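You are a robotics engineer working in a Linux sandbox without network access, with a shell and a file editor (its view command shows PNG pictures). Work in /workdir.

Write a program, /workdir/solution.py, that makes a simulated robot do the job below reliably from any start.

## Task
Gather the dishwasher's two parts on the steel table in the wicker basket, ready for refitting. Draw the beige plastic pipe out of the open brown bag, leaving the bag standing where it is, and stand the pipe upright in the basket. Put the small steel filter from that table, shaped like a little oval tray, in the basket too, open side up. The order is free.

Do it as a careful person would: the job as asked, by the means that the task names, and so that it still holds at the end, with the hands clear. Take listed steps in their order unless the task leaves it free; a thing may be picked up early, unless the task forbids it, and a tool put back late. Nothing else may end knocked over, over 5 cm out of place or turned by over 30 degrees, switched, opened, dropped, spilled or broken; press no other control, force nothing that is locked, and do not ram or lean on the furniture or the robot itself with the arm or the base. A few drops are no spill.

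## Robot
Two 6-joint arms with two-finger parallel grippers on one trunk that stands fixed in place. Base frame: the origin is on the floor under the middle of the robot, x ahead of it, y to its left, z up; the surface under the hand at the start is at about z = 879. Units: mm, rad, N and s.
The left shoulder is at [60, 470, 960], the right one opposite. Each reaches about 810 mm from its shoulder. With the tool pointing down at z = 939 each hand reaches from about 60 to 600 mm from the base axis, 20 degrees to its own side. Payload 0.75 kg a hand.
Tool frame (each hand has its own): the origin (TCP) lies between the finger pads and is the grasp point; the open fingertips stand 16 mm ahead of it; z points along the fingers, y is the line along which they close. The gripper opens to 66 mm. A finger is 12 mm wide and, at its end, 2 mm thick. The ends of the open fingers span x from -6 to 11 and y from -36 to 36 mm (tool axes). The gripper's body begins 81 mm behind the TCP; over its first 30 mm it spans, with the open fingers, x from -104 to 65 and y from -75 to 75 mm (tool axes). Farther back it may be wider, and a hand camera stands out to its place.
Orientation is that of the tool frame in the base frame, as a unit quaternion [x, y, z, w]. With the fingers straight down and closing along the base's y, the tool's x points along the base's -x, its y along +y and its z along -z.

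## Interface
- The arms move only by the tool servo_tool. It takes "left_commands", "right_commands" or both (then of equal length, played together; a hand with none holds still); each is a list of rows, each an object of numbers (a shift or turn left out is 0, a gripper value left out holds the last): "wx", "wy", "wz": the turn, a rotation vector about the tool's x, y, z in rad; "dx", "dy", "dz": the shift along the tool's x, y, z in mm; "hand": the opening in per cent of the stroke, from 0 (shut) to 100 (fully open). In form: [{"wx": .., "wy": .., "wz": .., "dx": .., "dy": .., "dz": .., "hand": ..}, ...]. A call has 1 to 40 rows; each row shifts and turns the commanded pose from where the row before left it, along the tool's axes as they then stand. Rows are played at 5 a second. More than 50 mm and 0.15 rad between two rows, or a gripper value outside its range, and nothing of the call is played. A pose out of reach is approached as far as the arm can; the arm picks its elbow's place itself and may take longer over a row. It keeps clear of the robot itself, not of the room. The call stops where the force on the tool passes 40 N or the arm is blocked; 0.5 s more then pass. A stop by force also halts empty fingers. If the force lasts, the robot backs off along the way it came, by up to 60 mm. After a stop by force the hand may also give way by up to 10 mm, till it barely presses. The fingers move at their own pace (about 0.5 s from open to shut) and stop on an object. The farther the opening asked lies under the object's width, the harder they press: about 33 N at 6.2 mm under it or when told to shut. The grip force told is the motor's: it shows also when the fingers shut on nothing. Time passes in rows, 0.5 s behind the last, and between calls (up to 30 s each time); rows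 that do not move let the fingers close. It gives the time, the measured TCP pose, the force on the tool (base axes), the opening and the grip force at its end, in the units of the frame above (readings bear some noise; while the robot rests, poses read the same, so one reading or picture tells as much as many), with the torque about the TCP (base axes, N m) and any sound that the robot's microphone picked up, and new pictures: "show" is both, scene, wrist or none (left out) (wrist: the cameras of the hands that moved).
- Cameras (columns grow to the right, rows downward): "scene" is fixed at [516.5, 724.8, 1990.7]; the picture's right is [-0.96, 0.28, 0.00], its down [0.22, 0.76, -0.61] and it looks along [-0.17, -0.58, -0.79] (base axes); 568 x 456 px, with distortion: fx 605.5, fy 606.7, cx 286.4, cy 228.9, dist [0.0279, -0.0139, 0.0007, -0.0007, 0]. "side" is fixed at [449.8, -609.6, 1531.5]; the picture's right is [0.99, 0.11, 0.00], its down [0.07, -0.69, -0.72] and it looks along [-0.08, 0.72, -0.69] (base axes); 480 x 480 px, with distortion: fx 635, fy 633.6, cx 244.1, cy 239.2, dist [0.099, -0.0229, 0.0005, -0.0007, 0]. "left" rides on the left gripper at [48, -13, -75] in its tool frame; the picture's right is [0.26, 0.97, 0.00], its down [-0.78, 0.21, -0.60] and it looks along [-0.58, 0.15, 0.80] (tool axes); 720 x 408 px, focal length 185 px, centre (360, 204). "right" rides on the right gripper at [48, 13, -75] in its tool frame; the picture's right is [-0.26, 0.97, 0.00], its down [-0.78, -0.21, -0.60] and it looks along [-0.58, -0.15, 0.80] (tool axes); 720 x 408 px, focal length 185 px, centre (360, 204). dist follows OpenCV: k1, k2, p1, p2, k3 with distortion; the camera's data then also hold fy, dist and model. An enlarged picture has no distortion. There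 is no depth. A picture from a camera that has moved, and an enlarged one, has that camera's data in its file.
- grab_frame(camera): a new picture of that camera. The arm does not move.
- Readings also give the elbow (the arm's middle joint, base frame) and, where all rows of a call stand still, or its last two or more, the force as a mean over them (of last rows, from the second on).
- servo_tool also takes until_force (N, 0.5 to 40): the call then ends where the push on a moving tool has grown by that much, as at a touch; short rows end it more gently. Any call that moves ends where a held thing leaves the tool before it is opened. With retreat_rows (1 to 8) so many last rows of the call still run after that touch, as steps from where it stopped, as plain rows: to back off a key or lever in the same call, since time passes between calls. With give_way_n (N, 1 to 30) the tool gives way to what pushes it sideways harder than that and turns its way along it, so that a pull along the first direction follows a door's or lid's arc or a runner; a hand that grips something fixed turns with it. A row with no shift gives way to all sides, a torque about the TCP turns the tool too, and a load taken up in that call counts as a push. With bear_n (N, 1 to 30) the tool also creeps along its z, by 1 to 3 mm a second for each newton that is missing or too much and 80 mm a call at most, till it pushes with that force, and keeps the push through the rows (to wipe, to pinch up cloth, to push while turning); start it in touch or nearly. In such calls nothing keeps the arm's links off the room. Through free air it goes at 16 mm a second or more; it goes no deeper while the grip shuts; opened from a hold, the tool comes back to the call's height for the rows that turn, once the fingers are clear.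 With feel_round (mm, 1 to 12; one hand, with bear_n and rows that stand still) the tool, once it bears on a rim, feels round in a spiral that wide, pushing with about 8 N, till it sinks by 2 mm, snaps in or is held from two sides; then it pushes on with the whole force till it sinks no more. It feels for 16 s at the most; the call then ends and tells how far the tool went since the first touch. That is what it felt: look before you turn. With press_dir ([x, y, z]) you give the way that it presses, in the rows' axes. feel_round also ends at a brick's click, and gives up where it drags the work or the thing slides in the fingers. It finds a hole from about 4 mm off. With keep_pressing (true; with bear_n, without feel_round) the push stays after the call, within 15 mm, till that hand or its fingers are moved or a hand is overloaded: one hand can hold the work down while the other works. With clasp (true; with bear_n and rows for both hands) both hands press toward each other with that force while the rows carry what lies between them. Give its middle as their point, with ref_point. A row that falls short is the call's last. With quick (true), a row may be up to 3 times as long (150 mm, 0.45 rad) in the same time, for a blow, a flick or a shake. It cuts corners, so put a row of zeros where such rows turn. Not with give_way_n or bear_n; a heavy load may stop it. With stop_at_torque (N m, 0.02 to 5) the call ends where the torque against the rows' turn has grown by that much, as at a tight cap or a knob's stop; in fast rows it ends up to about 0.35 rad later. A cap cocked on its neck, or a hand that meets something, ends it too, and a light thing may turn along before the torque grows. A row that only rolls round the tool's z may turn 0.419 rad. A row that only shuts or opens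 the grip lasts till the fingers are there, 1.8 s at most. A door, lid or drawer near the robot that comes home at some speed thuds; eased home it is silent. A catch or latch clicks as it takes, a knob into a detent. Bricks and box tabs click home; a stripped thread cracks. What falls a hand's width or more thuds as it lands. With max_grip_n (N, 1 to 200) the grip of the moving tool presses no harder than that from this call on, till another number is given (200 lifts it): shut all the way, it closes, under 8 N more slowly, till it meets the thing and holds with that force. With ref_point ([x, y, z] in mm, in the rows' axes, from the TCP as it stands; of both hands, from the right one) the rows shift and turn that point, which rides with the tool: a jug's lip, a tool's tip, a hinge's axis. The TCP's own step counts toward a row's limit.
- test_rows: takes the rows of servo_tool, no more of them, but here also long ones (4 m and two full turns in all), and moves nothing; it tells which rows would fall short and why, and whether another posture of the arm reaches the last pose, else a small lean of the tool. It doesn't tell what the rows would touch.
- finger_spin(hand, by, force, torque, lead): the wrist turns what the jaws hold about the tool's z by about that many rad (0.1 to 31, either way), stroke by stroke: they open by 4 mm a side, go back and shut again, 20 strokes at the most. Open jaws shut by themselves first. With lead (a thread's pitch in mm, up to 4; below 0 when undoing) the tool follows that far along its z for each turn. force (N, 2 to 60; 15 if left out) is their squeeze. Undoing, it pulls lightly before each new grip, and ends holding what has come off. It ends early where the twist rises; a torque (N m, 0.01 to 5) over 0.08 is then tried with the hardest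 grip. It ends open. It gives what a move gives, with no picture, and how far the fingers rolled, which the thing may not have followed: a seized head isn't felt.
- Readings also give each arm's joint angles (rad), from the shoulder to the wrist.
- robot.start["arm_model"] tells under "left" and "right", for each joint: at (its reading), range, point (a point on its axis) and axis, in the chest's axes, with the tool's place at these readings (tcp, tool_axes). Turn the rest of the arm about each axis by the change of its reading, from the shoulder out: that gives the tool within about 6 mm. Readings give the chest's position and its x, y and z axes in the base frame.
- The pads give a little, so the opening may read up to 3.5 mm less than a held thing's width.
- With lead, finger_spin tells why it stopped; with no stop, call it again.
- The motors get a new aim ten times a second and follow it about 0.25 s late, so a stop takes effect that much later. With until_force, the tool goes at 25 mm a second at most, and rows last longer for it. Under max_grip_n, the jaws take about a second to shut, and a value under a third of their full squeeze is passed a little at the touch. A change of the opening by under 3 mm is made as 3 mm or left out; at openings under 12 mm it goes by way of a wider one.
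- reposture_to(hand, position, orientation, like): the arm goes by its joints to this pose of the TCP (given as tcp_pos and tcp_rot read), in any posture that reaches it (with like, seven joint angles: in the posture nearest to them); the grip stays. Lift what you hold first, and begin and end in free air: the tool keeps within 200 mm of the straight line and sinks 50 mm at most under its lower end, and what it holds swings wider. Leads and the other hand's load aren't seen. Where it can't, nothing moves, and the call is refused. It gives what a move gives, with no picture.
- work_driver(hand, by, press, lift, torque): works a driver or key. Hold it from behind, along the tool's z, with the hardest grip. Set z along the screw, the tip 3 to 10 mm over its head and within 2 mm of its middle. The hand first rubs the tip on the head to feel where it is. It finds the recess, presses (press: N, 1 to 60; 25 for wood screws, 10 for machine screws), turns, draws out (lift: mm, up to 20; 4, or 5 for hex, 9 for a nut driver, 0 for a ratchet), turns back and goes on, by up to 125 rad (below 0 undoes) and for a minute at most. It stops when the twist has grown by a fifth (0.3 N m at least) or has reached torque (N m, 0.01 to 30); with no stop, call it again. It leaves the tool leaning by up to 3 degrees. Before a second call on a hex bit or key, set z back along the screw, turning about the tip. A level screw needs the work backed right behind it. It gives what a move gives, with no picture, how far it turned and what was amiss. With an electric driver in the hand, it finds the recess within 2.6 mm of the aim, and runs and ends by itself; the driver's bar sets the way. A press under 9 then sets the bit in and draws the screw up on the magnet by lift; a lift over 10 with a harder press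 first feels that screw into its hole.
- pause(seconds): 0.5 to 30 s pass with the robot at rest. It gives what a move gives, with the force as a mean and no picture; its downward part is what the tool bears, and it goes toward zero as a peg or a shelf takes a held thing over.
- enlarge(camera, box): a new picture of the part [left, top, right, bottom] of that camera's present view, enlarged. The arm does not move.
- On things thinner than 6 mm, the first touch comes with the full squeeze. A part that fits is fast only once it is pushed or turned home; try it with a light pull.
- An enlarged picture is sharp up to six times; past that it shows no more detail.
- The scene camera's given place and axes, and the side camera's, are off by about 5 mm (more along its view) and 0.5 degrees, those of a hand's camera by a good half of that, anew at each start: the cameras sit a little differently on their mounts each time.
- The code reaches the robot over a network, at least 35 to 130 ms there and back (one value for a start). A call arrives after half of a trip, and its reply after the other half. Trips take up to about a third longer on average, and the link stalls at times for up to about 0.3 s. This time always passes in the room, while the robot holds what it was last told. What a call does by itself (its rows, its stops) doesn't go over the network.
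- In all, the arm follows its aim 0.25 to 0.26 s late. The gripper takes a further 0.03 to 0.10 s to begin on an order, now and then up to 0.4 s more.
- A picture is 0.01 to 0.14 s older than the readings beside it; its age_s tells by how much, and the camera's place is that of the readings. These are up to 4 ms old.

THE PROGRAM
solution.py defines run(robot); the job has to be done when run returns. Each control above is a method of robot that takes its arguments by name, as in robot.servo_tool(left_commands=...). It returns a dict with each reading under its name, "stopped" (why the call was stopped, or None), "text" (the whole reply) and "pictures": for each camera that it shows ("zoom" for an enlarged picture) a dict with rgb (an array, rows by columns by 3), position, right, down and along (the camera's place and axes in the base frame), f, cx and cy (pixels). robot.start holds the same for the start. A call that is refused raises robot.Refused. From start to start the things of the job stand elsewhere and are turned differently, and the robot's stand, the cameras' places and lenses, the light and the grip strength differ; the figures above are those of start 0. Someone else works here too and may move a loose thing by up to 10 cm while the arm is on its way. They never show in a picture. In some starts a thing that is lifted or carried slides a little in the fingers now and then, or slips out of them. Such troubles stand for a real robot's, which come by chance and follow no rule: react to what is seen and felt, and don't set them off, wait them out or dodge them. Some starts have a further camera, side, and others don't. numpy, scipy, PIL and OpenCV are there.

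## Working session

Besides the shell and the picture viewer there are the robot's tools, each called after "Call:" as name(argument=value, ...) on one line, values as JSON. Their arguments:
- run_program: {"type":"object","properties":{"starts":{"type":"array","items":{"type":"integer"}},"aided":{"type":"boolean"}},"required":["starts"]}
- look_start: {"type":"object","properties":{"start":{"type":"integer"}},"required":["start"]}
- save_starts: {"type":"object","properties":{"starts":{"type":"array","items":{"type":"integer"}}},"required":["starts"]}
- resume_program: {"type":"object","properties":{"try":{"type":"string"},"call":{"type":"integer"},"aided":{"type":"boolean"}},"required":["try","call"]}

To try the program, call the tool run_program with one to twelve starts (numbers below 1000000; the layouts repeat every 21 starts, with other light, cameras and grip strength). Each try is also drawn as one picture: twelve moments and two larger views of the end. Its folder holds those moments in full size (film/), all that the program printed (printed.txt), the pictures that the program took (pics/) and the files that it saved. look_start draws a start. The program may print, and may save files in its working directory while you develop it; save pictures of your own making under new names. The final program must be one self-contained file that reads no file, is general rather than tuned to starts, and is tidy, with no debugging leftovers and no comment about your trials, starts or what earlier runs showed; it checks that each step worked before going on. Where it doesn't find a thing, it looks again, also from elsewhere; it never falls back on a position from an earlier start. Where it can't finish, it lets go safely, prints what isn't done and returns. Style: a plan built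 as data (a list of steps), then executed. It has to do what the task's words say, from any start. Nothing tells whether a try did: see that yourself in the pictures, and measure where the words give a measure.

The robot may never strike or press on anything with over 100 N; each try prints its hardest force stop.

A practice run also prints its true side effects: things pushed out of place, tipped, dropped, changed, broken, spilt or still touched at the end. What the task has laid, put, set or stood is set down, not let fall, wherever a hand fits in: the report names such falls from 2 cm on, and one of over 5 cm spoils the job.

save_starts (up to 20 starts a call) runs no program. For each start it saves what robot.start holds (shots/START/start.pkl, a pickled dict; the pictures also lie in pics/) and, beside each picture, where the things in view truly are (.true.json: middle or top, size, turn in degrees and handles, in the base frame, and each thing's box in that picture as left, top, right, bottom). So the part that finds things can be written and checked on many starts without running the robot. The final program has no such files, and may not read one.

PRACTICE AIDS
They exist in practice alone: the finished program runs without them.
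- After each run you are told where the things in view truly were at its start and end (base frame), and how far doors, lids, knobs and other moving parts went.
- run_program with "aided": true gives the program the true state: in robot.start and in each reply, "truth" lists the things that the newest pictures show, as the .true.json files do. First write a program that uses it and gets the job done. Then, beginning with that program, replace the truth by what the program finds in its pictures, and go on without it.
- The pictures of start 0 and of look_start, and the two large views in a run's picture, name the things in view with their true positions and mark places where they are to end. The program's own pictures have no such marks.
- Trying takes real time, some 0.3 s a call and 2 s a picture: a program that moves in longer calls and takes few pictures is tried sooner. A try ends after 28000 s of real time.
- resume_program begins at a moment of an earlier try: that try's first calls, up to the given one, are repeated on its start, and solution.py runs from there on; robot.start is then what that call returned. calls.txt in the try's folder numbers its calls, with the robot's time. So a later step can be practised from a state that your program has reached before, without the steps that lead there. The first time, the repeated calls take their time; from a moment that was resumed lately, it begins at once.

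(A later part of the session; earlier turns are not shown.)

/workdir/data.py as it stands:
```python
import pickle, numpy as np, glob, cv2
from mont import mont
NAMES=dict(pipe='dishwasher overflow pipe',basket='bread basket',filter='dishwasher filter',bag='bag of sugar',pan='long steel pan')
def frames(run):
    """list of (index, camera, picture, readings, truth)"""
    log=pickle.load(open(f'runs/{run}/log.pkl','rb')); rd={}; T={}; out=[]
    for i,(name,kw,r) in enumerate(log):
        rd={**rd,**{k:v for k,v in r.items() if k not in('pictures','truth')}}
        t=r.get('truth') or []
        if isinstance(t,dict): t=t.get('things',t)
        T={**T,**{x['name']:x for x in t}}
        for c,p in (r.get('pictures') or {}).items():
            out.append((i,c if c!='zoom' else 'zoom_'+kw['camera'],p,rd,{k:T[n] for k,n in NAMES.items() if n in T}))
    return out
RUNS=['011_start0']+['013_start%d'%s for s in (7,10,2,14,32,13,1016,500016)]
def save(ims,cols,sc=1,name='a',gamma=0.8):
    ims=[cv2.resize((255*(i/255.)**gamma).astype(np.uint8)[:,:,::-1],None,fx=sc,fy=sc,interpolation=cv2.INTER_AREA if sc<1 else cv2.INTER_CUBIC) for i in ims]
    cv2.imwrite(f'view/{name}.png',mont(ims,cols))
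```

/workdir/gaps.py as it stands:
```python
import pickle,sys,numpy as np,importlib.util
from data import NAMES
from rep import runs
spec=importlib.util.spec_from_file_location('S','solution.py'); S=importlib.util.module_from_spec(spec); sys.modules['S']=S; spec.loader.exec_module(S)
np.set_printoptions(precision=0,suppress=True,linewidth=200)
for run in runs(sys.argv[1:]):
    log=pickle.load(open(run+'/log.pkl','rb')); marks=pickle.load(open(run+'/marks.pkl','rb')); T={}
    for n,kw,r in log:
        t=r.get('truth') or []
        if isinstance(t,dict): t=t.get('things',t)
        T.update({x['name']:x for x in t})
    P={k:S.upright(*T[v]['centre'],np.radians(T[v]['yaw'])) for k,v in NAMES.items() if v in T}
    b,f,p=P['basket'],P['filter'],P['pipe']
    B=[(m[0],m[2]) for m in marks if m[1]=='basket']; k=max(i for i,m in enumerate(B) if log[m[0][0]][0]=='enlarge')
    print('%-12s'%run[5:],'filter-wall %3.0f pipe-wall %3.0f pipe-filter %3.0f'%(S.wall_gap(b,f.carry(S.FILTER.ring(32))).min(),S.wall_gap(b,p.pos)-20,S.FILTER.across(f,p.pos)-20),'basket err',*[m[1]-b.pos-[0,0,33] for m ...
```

Call:
run_program(starts=[2100,2101,2102,2103,2104,2105,2106,2107,2108,2109,2110,2111], aided=true)

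```text
start 2100: the program ran to its end; ended at 188 s after 105 calls; force stops 4, the hardest at 40 N; side effects: none; picture: runs/020_start2100/film.png
truly, at the start (base frame, mm): dishwasher overflow pipe middle [401.0, -150.0, 968.0], turned 180.0 degrees; bread basket middle [391.0, 16.0, 911.0], turned 176.0 degrees; dishwasher filter middle [505.0, 196.0, 895.0], turned -59.0 degrees; bag of sugar middle [401.0, -150.0, 948.0], turned 180.0 degrees; long steel pan middle [500.0, 368.0, 929.0], turned 180.0 degrees; soup spoon middle [450.0, 488.0, 884.0], turned 180.0 degrees; spoon drawer middle [460.0, -2.0, 758.0], slid to 0.0 (shut 0.0, open 384.0)
truly, at the end (base frame, mm): dishwasher overflow pipe middle [343.0, 37.0, 969.0], turned -153.0 degrees; bread basket middle [391.0, 16.0, 911.0], turned 176.0 degrees; dishwasher filter middle [428.0, 9.0, 899.0], turned -112.0 degrees; wash rack middle [575.0, -614.0, 921.0], turned -90.0 degrees; hood washer spray arm middle [575.0, -614.0, 808.0], turned to 0.0 degrees (shut 0.0, open 360.0); long steel pan middle [500.0, 370.0, 929.0], turned 180.0 degrees; bag of sugar middle [401.0, -150.0, 948.0], turned 180.0 degrees
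truly, parts that move: spoon drawer slides from 0 (shut) to 384 (open) mm: 0 at the start, 0 to 0 on the way, 0 at the end; ramekin drawer slides from 0 (shut) to 384 (open) mm: 0 at the start, 0 to 0 on the way, 0 at the end; hood washer spray arm turns from 0 (shut) to 360 (open) degrees: 0 at the start, 0 to 0 on the way, 0 at the end; hood washer power switch turns from 0 (shut) to 50 (open) degrees: -0 at the start, -0 to -0 on the way, -0 at the end
reach for the filter: the filter is not where it was
Done: the filter lies in the basket, open side up
Done: the pipe stands upright in the basket

start 2101: the program ran to its end; ended at 200 s after 111 calls; force stops 0; side effects: none; picture: runs/020_start2101/film.png
truly, at the start (base frame, mm): dishwasher overflow pipe middle [441.0, -150.0, 968.0], turned 180.0 degrees; bread basket middle [477.0, 26.0, 911.0], turned -2.0 degrees; dishwasher filter middle [434.0, 189.0, 895.0], turned 164.0 degrees; bag of sugar middle [441.0, -150.0, 948.0], turned 180.0 degrees; long steel pan middle [550.0, 368.0, 929.0], turned -180.0 degrees
truly, at the end (base frame, mm): dishwasher overflow pipe middle [406.0, -5.0, 969.0], turned -152.0 degrees; bread basket middle [477.0, 26.0, 911.0], turned -2.0 degrees; dishwasher filter middle [491.0, 29.0, 899.0], turned 168.0 degrees; fork middle [500.0, 638.0, 884.0], turned 180.0 degrees; soup spoon middle [500.0, 588.0, 884.0], turned -180.0 degrees; wash rack middle [625.0, -614.0, 921.0], turned -90.0 degrees; fork middle [500.0, 538.0, 884.0], turned 180.0 degrees; soup spoon middle [500.0, 488.0, 884.0], turned -180.0 degrees; hood washer spray arm middle [625.0, -614.0, 808.0], turned to 0.0 degrees (shut 0.0, open 360.0)
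truly, parts that move: spoon drawer slides from 0 (shut) to 384 (open) mm: 0 at the start, 0 to 0 on the way, 0 at the end; hood washer spray arm turns from 0 (shut) to 360 (open) degrees: 0 at the start, 0 to 0 on the way, 0 at the end; hood washer power switch turns from 0 (shut) to 50 (open) degrees: -0 at the start, -0 to -0 on the way, -0 at the end; ramekin drawer slides from 0 (shut) to 384 (open) mm: 0 at the start, 0 to 0 on the way, 0 at the end; cutlery dryer start button slides from 0 (shut) to 5 (open) mm: -0 at the start, -0 to -0 on the way, -0 at the end
pinch the filter and lift it: the load slipped out of the left hand
reach for the filter: the filter is not where it was
Done: the filter lies in the basket, open side up
Done: the pipe stands upright in the basket

start 2102: the program ran to its end; ended at 303 s after 170 calls; force stops 2, the hardest at 40 N; side effects: none; picture: runs/020_start2102/film.png
truly, at the start (base frame, mm): dishwasher overflow pipe middle [656.0, -100.0, 968.0], turned 180.0 degrees; bread basket middle [599.0, 80.0, 911.0], turned -158.0 degrees; dishwasher filter middle [674.0, 256.0, 895.0], turned -15.0 degrees; wash rack middle [625.0, -564.0, 921.0], turned -90.0 degrees; hood washer power switch middle [311.0, -414.0, 728.0], turned to -0.0 degrees (shut 0.0, open 50.0); hood washer spray arm middle [625.0, -564.0, 808.0], turned to 0.0 degrees (shut 0.0, open 360.0); hood washer overflow pipe middle [391.0, -314.0, 720.0], turned -180.0 degrees; long steel pan middle [550.0, 418.0, 929.0], turned -180.0 degrees
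truly, at the end (base frame, mm): dishwasher overflow pipe middle [554.0, 49.0, 969.0], turned -169.0 degrees; bread basket middle [593.0, 77.0, 911.0], turned -157.0 degrees; dishwasher filter middle [737.0, 221.0, 895.0], turned -15.0 degrees; fork middle [500.0, 688.0, 884.0], turned 180.0 degrees; soup spoon middle [500.0, 638.0, 884.0], turned -180.0 degrees; fork middle [500.0, 588.0, 884.0], turned 180.0 degrees; wash rack middle [625.0, -564.0, 921.0], turned -90.0 degrees; soup spoon middle [500.0, 538.0, 884.0], turned -180.0 degrees; hood washer spray arm middle [625.0, -564.0, 808.0], turned to 0.0 degrees (shut 0.0, open 360.0); hood washer power switch middle [311.0, -414.0, 728.0], turned to -0.0 degrees (shut 0.0, open 50.0); hood washer start button middle [321.0, -804.0, 740.0], slid to -0.0 (shut 0.0, open 5.0); long steel pan middle [552.0, 415.0, 929.0], turned -179.0 degrees
truly, parts that move: hood washer power switch turns from 0 (shut) to 50 (open) degrees: -0 at the start, -0 to -0 on the way, -0 at the end; hood washer spray arm turns from 0 (shut) to 360 (open) degrees: 0 at the start, 0 to 0 on the way, 0 at the end; spoon drawer slides from 0 (shut) to 384 (open) mm: 0 at the start, 0 to 0 on the way, 0 at the end; hood washer start button slides from 0 (shut) to 5 (open) mm: -0 at the start, -0 to -0 on the way, -0 at the end; ramekin drawer slides from 0 (shut) to 384 (open) mm: 0 at the start, 0 to 0 on the way, 0 at the end
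reach for the filter: the filter is not where it was
reach for the filter: the filter is not where it was
pinch the filter and lift it: the left arm is held up
reach for the filter: the filter is not where it was
pinch the filter and lift it: the left arm is held up
pinch the filter and lift it: the left arm is held up
pinch the filter and lift it: the left arm is held up
NOT DONE: the filter lies in the basket, open side up
Done: the pipe stands upright in the basket

start 2103: the program ran to its end; ended at 163 s after 92 calls; force stops 0; side effects: none; picture: runs/020_start2103/film.png
truly, at the start (base frame, mm): dishwasher overflow pipe middle [595.0, -100.0, 968.0], turned 180.0 degrees; bread basket middle [568.0, 59.0, 911.0], turned -9.0 degrees; dishwasher filter middle [530.0, 206.0, 895.0], turned 4.0 degrees; wash rack middle [575.0, -564.0, 921.0], turned -90.0 degrees; hood washer spray arm middle [575.0, -564.0, 808.0], turned to 0.0 degrees (shut 0.0, open 360.0); spoon drawer middle [460.0, 48.0, 758.0], slid to 0.0 (shut 0.0, open 384.0); bag of sugar middle [595.0, -100.0, 948.0], turned 180.0 degrees; long steel pan middle [500.0, 418.0, 929.0], turned 180.0 degrees
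truly, at the end (base frame, mm): dishwasher overflow pipe middle [495.0, 44.0, 969.0], turned -154.0 degrees; bread basket middle [568.0, 59.0, 911.0], turned -9.0 degrees; dishwasher filter middle [576.0, 58.0, 899.0], turned -62.0 degrees; wash rack middle [575.0, -564.0, 921.0], turned -90.0 degrees; soup spoon middle [450.0, 538.0, 884.0], turned 180.0 degrees; hood washer spray arm middle [575.0, -564.0, 808.0], turned to 0.0 degrees (shut 0.0, open 360.0); long steel pan middle [500.0, 418.0, 929.0], turned 180.0 degrees; hood washer power switch middle [261.0, -414.0, 728.0], turned to -0.0 degrees (shut 0.0, open 50.0)
truly, parts that move: hood washer spray arm turns from 0 (shut) to 360 (open) degrees: 0 at the start, 0 to 0 on the way, 0 at the end; spoon drawer slides from 0 (shut) to 384 (open) mm: 0 at the start, 0 to 0 on the way, 0 at the end; ramekin drawer slides from 0 (shut) to 384 (open) mm: 0 at the start, 0 to 0 on the way, 0 at the end; hood washer power switch turns from 0 (shut) to 50 (open) degrees: -0 at the start, -0 to -0 on the way, -0 at the end; hood washer start button slides from 0 (shut) to 5 (open) mm: -0 at the start, -0 to -0 on the way, -0 at the end
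reach for the filter: the filter is not where it was
Done: the filter lies in the basket, open side up
Done: the pipe stands upright in the basket

start 2104: the program ran to its end; ended at 158 s after 87 calls; force stops 5, the hardest at 40 N; side effects: none; picture: runs/020_start2104/film.png
truly, at the start (base frame, mm): dishwasher overflow pipe middle [520.0, -104.0, 968.0], turned 180.0 degrees; bread basket middle [577.0, 61.0, 911.0], turned 14.0 degrees; dishwasher filter middle [491.0, 276.0, 895.0], turned -128.0 degrees; wash rack middle [575.0, -514.0, 921.0], turned -90.0 degrees; hood washer spray arm middle [575.0, -514.0, 808.0], turned to 0.0 degrees (shut 0.0, open 360.0); hood washer power switch middle [261.0, -364.0, 728.0], turned to -0.0 degrees (shut 0.0, open 50.0); hood washer overflow pipe middle [341.0, -264.0, 720.0], turned -180.0 degrees; bag of sugar middle [520.0, -104.0, 948.0], turned 180.0 degrees; long steel pan middle [500.0, 468.0, 929.0], turned -180.0 degrees; spoon drawer middle [460.0, 98.0, 758.0], slid to 0.0 (shut 0.0, open 384.0)
truly, at the end (base frame, mm): dishwasher overflow pipe middle [503.0, 73.0, 969.0], turned -139.0 degrees; bread basket middle [577.0, 61.0, 911.0], turned 14.0 degrees; dishwasher filter middle [594.0, 48.0, 899.0], turned 140.0 degrees; wash rack middle [575.0, -514.0, 921.0], turned -90.0 degrees; long steel pan middle [500.0, 468.0, 929.0], turned -180.0 degrees; hood washer spray arm middle [575.0, -514.0, 808.0], turned to 0.0 degrees (shut 0.0, open 360.0); ramekin drawer middle [460.0, 538.0, 758.0], slid to 0.0 (shut 0.0, open 384.0); hood washer power switch middle [261.0, -364.0, 728.0], turned to -0.0 degrees (shut 0.0, open 50.0)
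truly, parts that move: hood washer spray arm turns from 0 (shut) to 360 (open) degrees: 0 at the start, 0 to 0 on the way, 0 at the end; hood washer power switch turns from 0 (shut) to 50 (open) degrees: -0 at the start, -0 to -0 on the way, -0 at the end; spoon drawer slides from 0 (shut) to 384 (open) mm: 0 at the start, 0 to 0 on the way, 0 at the end; ramekin drawer slides from 0 (shut) to 384 (open) mm: 0 at the start, 0 to 0 on the way, 0 at the end; hood washer start button slides from 0 (shut) to 5 (open) mm: -0 at the start, -0 to -0 on the way, -0 at the end
Done: the filter lies in the basket, open side up
Done: the pipe stands upright in the basket

start 2105: the program ran to its end; ended at 156 s after 88 calls; force stops 0; side effects: none; picture: runs/020_start2105/film.png
truly, at the start (base frame, mm): dishwasher overflow pipe middle [460.0, -150.0, 968.0], turned 180.0 degrees; bread basket middle [563.0, 113.0, 911.0], turned -166.0 degrees; dishwasher filter middle [339.0, 187.0, 895.0], turned -21.0 degrees; bag of sugar middle [460.0, -150.0, 948.0], turned 180.0 degrees; long steel pan middle [500.0, 368.0, 929.0], turned -180.0 degrees; spoon drawer middle [460.0, -2.0, 758.0], slid to 0.0 (shut 0.0, open 384.0)
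truly, at the end (base frame, mm): dishwasher overflow pipe middle [506.0, 67.0, 969.0], turned -142.0 degrees; bread basket middle [563.0, 113.0, 911.0], turned -166.0 degrees; dishwasher filter middle [577.0, 113.0, 899.0], turned -53.0 degrees; fork middle [450.0, 638.0, 884.0], turned 180.0 degrees; soup spoon middle [450.0, 588.0, 884.0], turned -180.0 degrees; wash rack middle [575.0, -614.0, 921.0], turned -90.0 degrees; soup spoon middle [450.0, 488.0, 884.0], turned -180.0 degrees; hood washer spray arm middle [575.0, -614.0, 808.0], turned to 0.0 degrees (shut 0.0, open 360.0); hood washer power switch middle [261.0, -464.0, 728.0], turned to -0.0 degrees (shut 0.0, open 50.0); long steel pan middle [500.0, 368.0, 929.0], turned -180.0 degrees
truly, parts that move: spoon drawer slides from 0 (shut) to 384 (open) mm: 0 at the start, 0 to 0 on the way, 0 at the end; hood washer spray arm turns from 0 (shut) to 360 (open) degrees: 0 at the start, 0 to 0 on the way, 0 at the end; hood washer power switch turns from 0 (shut) to 50 (open) degrees: -0 at the start, -0 to -0 on the way, -0 at the end; ramekin drawer slides from 0 (shut) to 384 (open) mm: 0 at the start, 0 to 0 on the way, 0 at the end
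reach for the filter: the filter is not where it was
Done: the filter lies in the basket, open side up
Done: the pipe stands upright in the basket

start 2106: the program ran to its end; ended at 169 s after 98 calls; force stops 4, the hardest at 40 N; side effects: none; picture: runs/020_start2106/film.png
truly, at the start (base frame, mm): dishwasher overflow pipe middle [570.0, -149.0, 968.0], turned 180.0 degrees; bread basket middle [585.0, -4.0, 911.0], turned 171.0 degrees; dishwasher filter middle [564.0, 184.0, 895.0], turned -140.0 degrees; hood washer start button middle [321.0, -754.0, 740.0], slid to -0.0 (shut 0.0, open 5.0)
truly, at the end (base frame, mm): dishwasher overflow pipe middle [516.0, -24.0, 969.0], turned -145.0 degrees; bread basket middle [585.0, -4.0, 911.0], turned 171.0 degrees; dishwasher filter middle [599.0, -14.0, 899.0], turned -61.0 degrees; soup spoon middle [500.0, 688.0, 884.0], turned 180.0 degrees; fork middle [500.0, 738.0, 884.0], turned 180.0 degrees; fork middle [500.0, 638.0, 884.0], turned 180.0 degrees; soup spoon middle [500.0, 588.0, 884.0], turned 180.0 degrees; wash rack middle [625.0, -514.0, 921.0], turned -90.0 degrees; hood washer spray arm middle [625.0, -514.0, 808.0], turned to 0.0 degrees (shut 0.0, open 360.0); long steel pan middle [550.0, 468.0, 929.0], turned 180.0 degrees; hood washer start button middle [321.0, -754.0, 740.0], slid to -0.0 (shut 0.0, open 5.0); hood washer power switch middle [311.0, -364.0, 728.0], turned to -0.0 degrees (shut 0.0, open 50.0); ramekin drawer middle [510.0, 538.0, 758.0], slid to 0.0 (shut 0.0, open 384.0)
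truly, parts that move: hood washer start button slides from 0 (shut) to 5 (open) mm: -0 at the start, -0 to -0 on the way, -0 at the end; spoon drawer slides from 0 (shut) to 384 (open) mm: 0 at the start, 0 to 0 on the way, 0 at the end; ramekin drawer slides from 0 (shut) to 384 (open) mm: 0 at the start, 0 to 0 on the way, 0 at the end; hood washer spray arm turns from 0 (shut) to 360 (open) degrees: 0 at the start, 0 to 0 on the way, 0 at the end; hood washer power switch turns from 0 (shut) to 50 (open) degrees: -0 at the start, -0 to -0 on the way, -0 at the end
reach for the filter: the filter is not where it was
Done: the filter lies in the basket, open side up
Done: the pipe stands upright in the basket

start 2107: the program ran to its end; ended at 154 s after 87 calls; force stops 2, the hardest at 40 N; side effects: none; picture: runs/020_start2107/film.png
truly, at the start (base frame, mm): dishwasher overflow pipe middle [696.0, -100.0, 968.0], turned 180.0 degrees; bread basket middle [651.0, 57.0, 911.0], turned -165.0 degrees; dishwasher filter middle [549.0, 251.0, 895.0], turned -27.0 degrees; wash rack middle [575.0, -564.0, 921.0], turned -90.0 degrees; hood washer spray arm middle [575.0, -564.0, 808.0], turned to 0.0 degrees (shut 0.0, open 360.0); hood washer start button middle [271.0, -804.0, 740.0], slid to -0.0 (shut 0.0, open 5.0); spoon drawer middle [460.0, 48.0, 758.0], slid to 0.0 (shut 0.0, open 384.0); long steel pan middle [500.0, 418.0, 929.0], turned -180.0 degrees
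truly, at the end (base frame, mm): dishwasher overflow pipe middle [594.0, 8.0, 969.0], turned -179.0 degrees; bread basket middle [651.0, 57.0, 911.0], turned -165.0 degrees; dishwasher filter middle [665.0, 52.0, 899.0], turned -41.0 degrees; fork middle [450.0, 688.0, 884.0], turned 180.0 degrees; soup spoon middle [450.0, 638.0, 884.0], turned -180.0 degrees; wash rack middle [575.0, -564.0, 921.0], turned -90.0 degrees; fork middle [450.0, 588.0, 884.0], turned 180.0 degrees; soup spoon middle [450.0, 538.0, 884.0], turned -180.0 degrees; hood washer spray arm middle [575.0, -564.0, 808.0], turned to 0.0 degrees (shut 0.0, open 360.0); long steel pan middle [500.0, 418.0, 929.0], turned -180.0 degrees; hood washer power switch middle [261.0, -414.0, 728.0], turned to -0.0 degrees (shut 0.0, open 50.0); hood washer start button middle [271.0, -804.0, 740.0], slid to -0.0 (shut 0.0, open 5.0); ramekin drawer middle [460.0, 488.0, 758.0], slid to 0.0 (shut 0.0, open 384.0)
truly, parts that move: hood washer spray arm turns from 0 (shut) to 360 (open) degrees: 0 at the start, 0 to 0 on the way, 0 at the end; hood washer start button slides from 0 (shut) to 5 (open) mm: -0 at the start, -0 to -0 on the way, -0 at the end; spoon drawer slides from 0 (shut) to 384 (open) mm: 0 at the start, 0 to 0 on the way, 0 at the end; ramekin drawer slides from 0 (shut) to 384 (open) mm: 0 at the start, 0 to 0 on the way, 0 at the end; hood washer power switch turns from 0 (shut) to 50 (open) degrees: -0 at the start, -0 to -0 on the way, -0 at the end
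Done: the filter lies in the basket, open side up
Done: the pipe stands upright in the basket

start 2108: the program ran to its end; ended at 143 s after 76 calls; force stops 0; side effects: none; picture: runs/020_start2108/film.png
truly, at the start (base frame, mm): dishwasher overflow pipe middle [467.0, -100.0, 968.0], turned 180.0 degrees; bread basket middle [507.0, 45.0, 911.0], turned -178.0 degrees; dishwasher filter middle [542.0, 244.0, 895.0], turned -34.0 degrees; bag of sugar middle [467.0, -100.0, 948.0], turned 180.0 degrees
truly, at the end (base frame, mm): dishwasher overflow pipe middle [441.0, 71.0, 969.0], turned -150.0 degrees; bread basket middle [507.0, 45.0, 911.0], turned -178.0 degrees; dishwasher filter middle [529.0, 37.0, 899.0], turned -57.0 degrees; fork middle [500.0, 588.0, 884.0], turned 180.0 degrees; wash rack middle [625.0, -564.0, 921.0], turned -90.0 degrees; soup spoon middle [500.0, 538.0, 884.0], turned 180.0 degrees; hood washer spray arm middle [625.0, -564.0, 808.0], turned to 0.0 degrees (shut 0.0, open 360.0); long steel pan middle [550.0, 418.0, 929.0], turned 180.0 degrees
truly, parts that move: spoon drawer slides from 0 (shut) to 384 (open) mm: 0 at the start, 0 to 0 on the way, 0 at the end; hood washer power switch turns from 0 (shut) to 50 (open) degrees: -0 at the start, -0 to -0 on the way, -0 at the end; hood washer spray arm turns from 0 (shut) to 360 (open) degrees: 0 at the start, 0 to 0 on the way, 0 at the end; hood washer start button slides from 0 (shut) to 5 (open) mm: -0 at the start, -0 to -0 on the way, -0 at the end; ramekin drawer slides from 0 (shut) to 384 (open) mm: 0 at the start, 0 to 0 on the way, 0 at the end
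Done: the filter lies in the basket, open side up
Done: the pipe stands upright in the basket

start 2109: the program ran to its end; ended at 148 s after 80 calls; force stops 0; side effects: none; picture: runs/020_start2109/film.png
truly, at the start (base frame, mm): dishwasher overflow pipe middle [570.0, -88.0, 968.0], turned 180.0 degrees; bread basket middle [554.0, 69.0, 911.0], turned -18.0 degrees; dishwasher filter middle [472.0, 289.0, 895.0], turned -33.0 degrees; wash rack middle [625.0, -514.0, 921.0], turned -90.0 degrees; hood washer start button middle [321.0, -754.0, 740.0], slid to -0.0 (shut 0.0, open 5.0); hood washer spray arm middle [625.0, -514.0, 808.0], turned to 0.0 degrees (shut 0.0, open 360.0); long steel pan middle [550.0, 468.0, 929.0], turned 180.0 degrees
truly, at the end (base frame, mm): dishwasher overflow pipe middle [487.0, 59.0, 969.0], turned -160.0 degrees; bread basket middle [554.0, 69.0, 911.0], turned -18.0 degrees; dishwasher filter middle [563.0, 61.0, 899.0], turned -71.0 degrees; wash rack middle [625.0, -514.0, 921.0], turned -90.0 degrees; hood washer spray arm middle [625.0, -514.0, 808.0], turned to 0.0 degrees (shut 0.0, open 360.0); hood washer start button middle [321.0, -754.0, 740.0], slid to -0.0 (shut 0.0, open 5.0); long steel pan middle [550.0, 468.0, 929.0], turned 180.0 degrees; hood washer power switch middle [311.0, -364.0, 728.0], turned to -0.0 degrees (shut 0.0, open 50.0); ramekin drawer middle [510.0, 538.0, 758.0], slid to 0.0 (shut 0.0, open 384.0)
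truly, parts that move: hood washer start button slides from 0 (shut) to 5 (open) mm: -0 at the start, -0 to -0 on the way, -0 at the end; hood washer spray arm turns from 0 (shut) to 360 (open) degrees: 0 at the start, 0 to 0 on the way, 0 at the end; spoon drawer slides from 0 (shut) to 384 (open) mm: 0 at the start, 0 to 0 on the way, 0 at the end; ramekin drawer slides from 0 (shut) to 384 (open) mm: 0 at the start, 0 to 0 on the way, 0 at the end; hood washer power switch turns from 0 (shut) to 50 (open) degrees: -0 at the start, -0 to -0 on the way, -0 at the end
Done: the filter lies in the basket, open side up
Done: the pipe stands upright in the basket

start 2110: the program ran to its end; ended at 259 s after 140 calls; force stops 0; side effects: none; picture: runs/020_start2110/film.png
truly, at the start (base frame, mm): dishwasher overflow pipe middle [620.0, -100.0, 968.0], turned 180.0 degrees; bread basket middle [680.0, 88.0, 911.0], turned -140.0 degrees; dishwasher filter middle [461.0, 225.0, 895.0], turned 156.0 degrees; wash rack middle [575.0, -564.0, 921.0], turned -90.0 degrees; hood washer spray arm middle [575.0, -564.0, 808.0], turned to 0.0 degrees (shut 0.0, open 360.0); spoon drawer middle [460.0, 48.0, 758.0], slid to 0.0 (shut 0.0, open 384.0); long steel pan middle [500.0, 418.0, 929.0], turned 180.0 degrees
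truly, at the end (base frame, mm): dishwasher overflow pipe middle [593.0, 65.0, 969.0], turned -145.0 degrees; bread basket middle [681.0, 87.0, 911.0], turned -140.0 degrees; dishwasher filter middle [680.0, 87.0, 899.0], turned 132.0 degrees; fork middle [450.0, 688.0, 884.0], turned 180.0 degrees; soup spoon middle [450.0, 638.0, 884.0], turned 180.0 degrees; fork middle [450.0, 588.0, 884.0], turned 180.0 degrees; wash rack middle [575.0, -564.0, 921.0], turned -90.0 degrees; soup spoon middle [450.0, 538.0, 884.0], turned 180.0 degrees; hood washer spray arm middle [575.0, -564.0, 808.0], turned to 0.0 degrees (shut 0.0, open 360.0); long steel pan middle [500.0, 418.0, 929.0], turned 180.0 degrees; hood washer power switch middle [261.0, -414.0, 728.0], turned to -0.0 degrees (shut 0.0, open 50.0); ramekin drawer middle [460.0, 488.0, 758.0], slid to 0.0 (shut 0.0, open 384.0)
truly, parts that move: hood washer spray arm turns from 0 (shut) to 360 (open) degrees: 0 at the start, 0 to 0 on the way, 0 at the end; spoon drawer slides from 0 (shut) to 384 (open) mm: 0 at the start, 0 to 0 on the way, 0 at the end; ramekin drawer slides from 0 (shut) to 384 (open) mm: 0 at the start, 0 to 0 on the way, 0 at the end; hood washer power switch turns from 0 (shut) to 50 (open) degrees: -0 at the start, -0 to -0 on the way, -0 at the end
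reach for the filter: the filter is not where it was
draw the pipe out of the bag: the fingers missed the pipe
draw the pipe out of the bag: the load slipped out of the right hand
Done: the filter lies in the basket, open side up
Done: the pipe stands upright in the basket

start 2111: the program ran to its end; ended at 147 s after 81 calls; force stops 1, the hardest at 40 N; side effects: none; picture: runs/020_start2111/film.png
truly, at the start (base frame, mm): dishwasher overflow pipe middle [483.0, -150.0, 968.0], turned 180.0 degrees; bread basket middle [468.0, 2.0, 911.0], turned 12.0 degrees; dishwasher filter middle [521.0, 197.0, 895.0], turned -171.0 degrees; bag of sugar middle [483.0, -150.0, 948.0], turned 180.0 degrees; long steel pan middle [550.0, 368.0, 929.0], turned 180.0 degrees; hood washer start button middle [321.0, -854.0, 740.0], slid to -0.0 (shut 0.0, open 5.0)
truly, at the end (base frame, mm): dishwasher overflow pipe middle [407.0, -42.0, 969.0], turned -148.0 degrees; bread basket middle [468.0, 2.0, 911.0], turned 12.0 degrees; dishwasher filter middle [489.0, 2.0, 899.0], turned 138.0 degrees; wash rack middle [625.0, -614.0, 921.0], turned -90.0 degrees; soup spoon middle [500.0, 488.0, 884.0], turned 180.0 degrees; hood washer spray arm middle [625.0, -614.0, 808.0], turned to 0.0 degrees (shut 0.0, open 360.0); hood washer power switch middle [311.0, -464.0, 728.0], turned to -0.0 degrees (shut 0.0, open 50.0)
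truly, parts that move: hood washer start button slides from 0 (shut) to 5 (open) mm: -0 at the start, -0 to -0 on the way, -0 at the end; hood washer power switch turns from 0 (shut) to 50 (open) degrees: -0 at the start, -0 to -0 on the way, -0 at the end; hood washer spray arm turns from 0 (shut) to 360 (open) degrees: 0 at the start, 0 to 0 on the way, 0 at the end; spoon drawer slides from 0 (shut) to 384 (open) mm: 0 at the start, 0 to 0 on the way, 0 at the end; ramekin drawer slides from 0 (shut) to 384 (open) mm: 0 at the start, 0 to 0 on the way, 0 at the end
Done: the filter lies in the basket, open side up
Done: the pipe stands upright in the basket
```

```bash
cd /workdir; python3 rep.py 020; python3 gaps.py 020 | cut -c1-62; grep -vE "basket #|pan #|bag #" runs/020_start2102/notes.txt | sed -e "s/('pipe'[^)]*) //; s/('bag'[^)]*)//" | cut -c1-170 | head -75
```

```text
020_start2100 t184 l w2.5 rel filter h+0 tilt3 w2.8; r w37.2 rel pipe h+0 tilt0 w35.8; moved {'pan': 2} tilt {'filter': 13} stops 4 minmatch bas 0.69 fil 0.16 pip 0.53 bag 0.78 pan 0.78
       >> reach for the filter: the filter is not where it was
020_start2101 t197 l w3.2 rel filter h-4 tilt0 w0.0; l w3.2 rel filter h+0 tilt3 w2.7; r w36.2 rel pipe h+0 tilt0 w35.8; moved {} tilt {'filter': 12} stops 1 minmatch bas 0.04 fil 0.12 pip 0.51 bag 0.77 pan 0.71
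       >> pinch the filter and lift it: the load slipped out of the left hand
       >> reach for the filter: the filter is not where it was
020_start2102 t300 r w36.7 rel pipe h+0 tilt1 w36.7; moved {'basket': 8, 'pan': 4} tilt {'pipe': 2} stops 2 minmatch bas 0.00 fil 0.02 pip 0.69 bag 0.74 pan 0.59
       >> reach for the filter: the filter is not where it was
       >> reach for the filter: the filter is not where it was
       >> pinch the filter and lift it: the left arm is held up
       >> reach for the filter: the filter is not where it was
       >> pinch the filter and lift it: the left arm is held up
       >> pinch the filter and lift it: the left arm is held up
       >> pinch the filter and lift it: the left arm is held up
       >> NOT DONE: the filter lies in the basket, open side up
020_start2103 t160 l w3.3 rel filter h+0 tilt0 w3.3; r w37.2 rel pipe h+0 tilt0 w35.7; moved {} tilt {'pipe': 3, 'filter': 11} stops 0 minmatch bas 0.56 fil 0.07 pip 0.63 bag 0.75 pan 0.74
       >> reach for the filter: the filter is not where it was
020_start2104 t155 l w3.3 rel filter h+0 tilt0 w3.3; r w36.3 rel pipe h+0 tilt1 w36.5; moved {} tilt {'pipe': 2, 'filter': 15} stops 5 minmatch bas 0.55 fil 0.78 pip 0.61 bag 0.70 pan 0.82
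020_start2105 t153 l w2.3 rel filter h+0 tilt0 w2.1; r w37.2 rel pipe h+0 tilt1 w37.2; moved {} tilt {'pipe': 2, 'filter': 19} stops 0 minmatch bas 0.71 fil 0.11 pip 0.67 bag 0.72 pan 0.81
       >> reach for the filter: the filter is not where it was
020_start2106 t167 l w2.8 rel filter h+0 tilt3 w2.6; r w37.4 rel pipe h+0 tilt1 w37.4; moved {} tilt {'pipe': 2, 'filter': 16} stops 4 minmatch bas 0.00 fil 0.06 pip 0.61 bag 0.68 pan 0.74
       >> reach for the filter: the filter is not where it was
020_start2107 t152 l w2.4 rel filter h-1 tilt12 w2.4; r w37.1 rel pipe h+0 tilt0 w37.1; moved {} tilt {'pipe': 2, 'filter': 22} stops 2 minmatch bas 0.44 fil 0.60 pip 0.59 bag 0.70 pan 0.70
020_start2108 t140 l w3.0 rel filter h+0 tilt1 w3.0; r w37.5 rel pipe h+0 tilt0 w37.5; moved {} tilt {'pipe': 2, 'filter': 11} stops 0 minmatch bas 0.61 fil 0.80 pip 0.58 bag 0.81 pan 0.76
020_start2109 t145 l w3.1 rel filter h+0 tilt0 w3.1; r w35.6 rel pipe h+0 tilt2 w35.6; moved {} tilt {'pipe': 2, 'filter': 11} stops 0 minmatch bas 0.66 fil 0.70 pip 0.51 bag 0.76 pan 0.75
020_start2110 t256 l w2.9 rel filter h+0 tilt2 w2.9; r w48.6 rel pipe h-1 tilt0 w48.6; r w36.7 rel pipe h-1 tilt1 w0.0; r w37.4 rel pipe h+0 tilt1 w37.1; moved {'basket': 1, 'bag': 2} tilt {'pipe': 3, 'filter': 12} stops 1 minmatch bas 0.45 fil 0.17 pip 0.64 bag 0.58 pan 0.77
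       >> reach for the filter: the filter is not where it was
       >> draw the pipe out of the bag: the fingers missed the pipe
       >> draw the pipe out of the bag: the load slipped out of the right hand
020_start2111 t144 l w3.7 rel filter h+0 tilt4 w2.5; r w37.5 rel pipe h+0 tilt2 w37.5; moved {} tilt {'pipe': 2, 'filter': 13} stops 1 minmatch bas 0.55 fil 0.73 pip 0.54 bag 0.76 pan 0.80
020_start2100 filter-wall  21 pipe-wall  35 pipe-filter  36 ba
020_start2101 filter-wall  33 pipe-wall  18 pipe-filter  24 ba
020_start2102 filter-wall -129 pipe-wall  41 pipe-filter 188 b
020_start2103 filter-wall  26 pipe-wall  18 pipe-filter  25 ba
020_start2104 filter-wall   9 pipe-wall  19 pipe-filter  26 ba
020_start2105 filter-wall  22 pipe-wall  22 pipe-filter  31 ba
020_start2106 filter-wall  18 pipe-wall  22 pipe-filter  25 ba
020_start2107 filter-wall  17 pipe-wall  20 pipe-filter  26 ba
020_start2108 filter-wall  17 pipe-wall  23 pipe-filter  27 ba
020_start2109 filter-wall  21 pipe-wall  23 pipe-filter  19 ba
020_start2110 filter-wall  26 pipe-wall   6 pipe-filter  29 ba
020_start2111 filter-wall  22 pipe-wall  19 pipe-filter  35 ba
== clear the view #1 t0.0
   end left [ 289.  706. 1093.] w 65.9 shift [0. 0. 0.] skew [0. 0. 0.] load None
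   end right [ 377. -567. 1092.] w 65.9 shift [0. 0. 0.] skew [0. 0. 0.] load None
   truth ('basket', [599.0, 80.0, 911.0], -158.0, 0, 879.0) ('filter', [674.0, 256.0, 895.0], -15.0, 0, 879.0)
== look #6 t8.7
     find filter #[6] match 0.88 share 1.00 trust 0.88 [669. 254. 911.] yaw 165 tilt 0.0 
   truth ('basket', [599.0, 80.0, 911.0], -158.0, 0, 879.0) ('filter', [674.0, 256.0, 895.0], -15.0, 0, 879.0)
== look over the filter #7 t8.7
     near filter #[8] match 0.79 share 1.00 trust 0.79 [678. 248. 909.] yaw 165 tilt 0.0 moved [ 8.8 -6.9 -2.4]
   end left [ 351.  304. 1135.] w 65.9 shift [  2. -14.   1.] skew [-3.6  0.9  3.7] load None
   truth ('basket', [599.0, 80.0, 911.0], -158.0, 0, 879.0) ('filter', [674.0, 256.0, 895.0], -15.0, 0, 879.0)
== reach for the filter #9 t13.8
     near filter #[10] match 0.77 share 1.00 trust 0.77 [676. 240. 915.] yaw 164 tilt 0.0 moved [-1.9 -7.4  4.1]
     track filter #[14] match 0.02 share 0.97 trust 0.02 [666. 231. 906.] yaw 164 tilt 0.0 moved [-9.4 -8.8 -5.3]
>> reach for the filter: the filter is not where it was
   end left [634. 252. 965.] w 32.9 shift [  2. -14.  -3.] skew [-3.4 -0.4  3.3] load None
   truth ('basket', [599.0, 80.0, 911.0], -158.0, 0, 879.0) ('filter', [737.0, 221.0, 895.0], -15.0, 0, 879.0) 
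== withdraw #15 t26.1
   end left [ 293.  693. 1086.] w 32.9 shift [  2. -14.  -3.] skew [-3.4 -0.4  3.3] load None
   truth ('basket', [599.0, 80.0, 911.0], -158.0, 0, 879.0) ('filter', [737.0, 221.0, 895.0], -15.0, 0, 879.0) 
== look #19 t35.0
     near filter #[19] match 0.49 share 1.00 trust 0.49 [721. 223. 911.] yaw 166 tilt 0.0 moved [ 45.5 -17.2   0. ]
     find filter #[19] match 0.84 share 1.00 trust 0.84 [733. 220. 911.] yaw 165 tilt 0.0 
   truth ('basket', [599.0, 80.0, 911.0], -158.0, 0, 879.0) ('filter', [737.0, 221.0, 895.0], -15.0, 0, 879.0) 
== look over the filter #20 t35.0
     near filter #[21] match 0.65 share 0.59 trust 0.50 [745. 212. 906.] yaw 163 tilt 0.0 moved [11.4 -7.9 -5.4]
   end left [ 349.  298. 1133.] w 32.9 shift [  2. -15.   3.] skew [-3.5  0.9  3.7] load None
   truth ('basket', [599.0, 80.0, 911.0], -158.0, 0, 879.0) ('filter', [737.0, 221.0, 895.0], -15.0, 0, 879.0) 
== reach for the filter #22 t38.7
     near filter #[23] match 0.65 share 0.18 trust 0.28 [738. 208. 909.] yaw 167 tilt 0.0 moved [-6.6 -4.  -2.2]
>> reach for the filter: the filter is not where it was
   end left [ 751.  243. 1044.] w 32.9 shift [  2. -15.   3.] skew [-3.5  0.9  3.7] load None
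   truth ('basket', [599.0, 80.0, 911.0], -158.0, 0, 879.0) ('filter', [737.0, 221.0, 895.0], -15.0, 0, 879.0) 
== withdraw #24 t43.0
   end left [ 293.  692. 1092.] w 32.9 shift [  2. -15.   3.] skew [-3.5  0.9  3.7] load None
   truth ('basket', [599.0, 80.0, 911.0], -158.0, 0, 879.0) ('filter', [737.0, 221.0, 895.0], -15.0, 0, 879.0) 
== look #26 t47.6
     near filter #[26] match 0.84 share 1.00 trust 0.84 [733. 220. 911.] yaw 165 tilt 0.0 moved [-11.8   8.    0. ]
   truth ('basket', [599.0, 80.0, 911.0], -158.0, 0, 879.0) ('filter', [737.0, 221.0, 895.0], -15.0, 0, 879.0) 
== look over the filter #27 t47.6
     near filter #[28] match 0.63 share 0.61 trust 0.49 [739. 213. 909.] yaw 164 tilt 0.0 moved [ 5.6 -7.  -1.7]
   end left [ 350.  298. 1129.] w 32.9 shift [  2. -14.  -1.] skew [-3.5  0.9  3.6] load None
   truth ('basket', [599.0, 80.0, 911.0], -158.0, 0, 879.0) ('filter', [737.0, 221.0, 895.0], -15.0, 0, 879.0) 
== reach for the filter #29 t50.6
     near filter #[30] match 0.70 share 0.39 trust 0.44 [736. 212. 908.] yaw 164 tilt 0.0 moved [-3.2 -1.5 -3.3]
     near filter #[32] match 0.73 share 0.49 trust 0.51 [736. 207. 910.] yaw 165 tilt 0.0 moved [ 0.5 -4.5 -0.8]
     track filter #[37] match 0.80 share 0.96 trust 0.78 [736. 208. 915.] yaw 165 tilt 0.0 moved [-0.3  0.3  3.5]
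     track filter #[39] match 0.74 share 0.86 trust 0.69 [736. 208. 911.] yaw 164 tilt 0.0 moved [ 0.1  0.2 -0. ]
   end left [727. 176. 939.] w 32.9 shift [  2. -14.  -0.] skew [-4.8  1.1  2.5] load None
   truth ('basket', [599.0, 80.0, 911.0], -158.0, 0, 879.0) ('filter', [737.0, 221.0, 895.0], -15.0, 0, 879.0) 
== pinch the filter and lift it #40 t66.3
>> pinch the filter and lift it: the left arm is held up
   end left [731. 178. 935.] w 32.7 shift [  2. -14.  -0.] skew [-4.8  1.1  2.5] load None
   truth ('basket', [598.0, 80.0, 911.0], -157.0, 0, 879.0) ('filter', [737.0, 221.0, 895.0], -15.0, 0, 879.0) 
== withdraw #45 t75.4
   end left [ 294.  692. 1082.] w 32.9 shift [  2. -14.  -0.] skew [-4.8  1.1  2.5] load None
   truth ('basket', [593.0, 80.0, 911.0], -157.0, 0, 879.0) ('filter', [737.0, 221.0, 895.0], -15.0, 0, 879.0) 
== look #48 t83.7
     near filter #[48] match 0.84 share 1.00 trust 0.84 [733. 220. 911.] yaw 165 tilt 0.0 moved [-2.7 12.3  0. ]
   truth ('basket', [593.0, 80.0, 911.0], -157.0, 0, 879.0) ('filter', [737.0, 221.0, 895.0], -15.0, 0, 879.0) 
== look over the filter #49 t83.7
     near filter #[50] match 0.61 share 0.62 trust 0.48 [747. 211. 905.] yaw 164 tilt 0.0 moved [13.1 -9.  -5.9]
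   end left [ 348.  299. 1128.] w 32.9 shift [  1. -13.   4.] skew [-3.6  0.9  3.7] load None
   truth ('basket', [593.0, 80.0, 911.0], -157.0, 0, 879.0) ('filter', [737.0, 221.0, 895.0], -15.0, 0, 879.0) 
== reach for the filter #51 t86.9
     near filter #[52] match 0.71 share 0.26 trust 0.36 [739. 210. 909.] yaw 167 tilt 0.0 moved [-7.8 -1.4 -1.8]
>> reach for the filter: the filter is not where it was
   end left [ 752.  240. 1033.] w 32.9 shift [  1. -13.   4.] skew [-3.6  0.9  3.7] load None
   truth ('basket', [593.0, 80.0, 911.0], -157.0, 0, 879.0) ('filter', [737.0, 221.0, 895.0], -15.0, 0, 879.0) 
== withdraw #53 t91.8
   end left [ 294.  693. 1087.] w 32.9 shift [  1. -13.   4.] skew [-3.6  0.9  3.7] load None
   truth ('basket', [593.0, 80.0, 911.0], -157.0, 0, 879.0) ('filter', [737.0, 221.0, 895.0], -15.0, 0, 879.0) 
== look #55 t96.5
     near filter #[55] match 0.84 share 1.00 trust 0.84 [733. 220. 911.] yaw 165 tilt 0.0 moved [-13.2   9.    0. ]
   truth ('basket', [593.0, 80.0, 911.0], -157.0, 0, 879.0) ('filter', [737.0, 221.0, 895.0], -15.0, 0, 879.0) 
```

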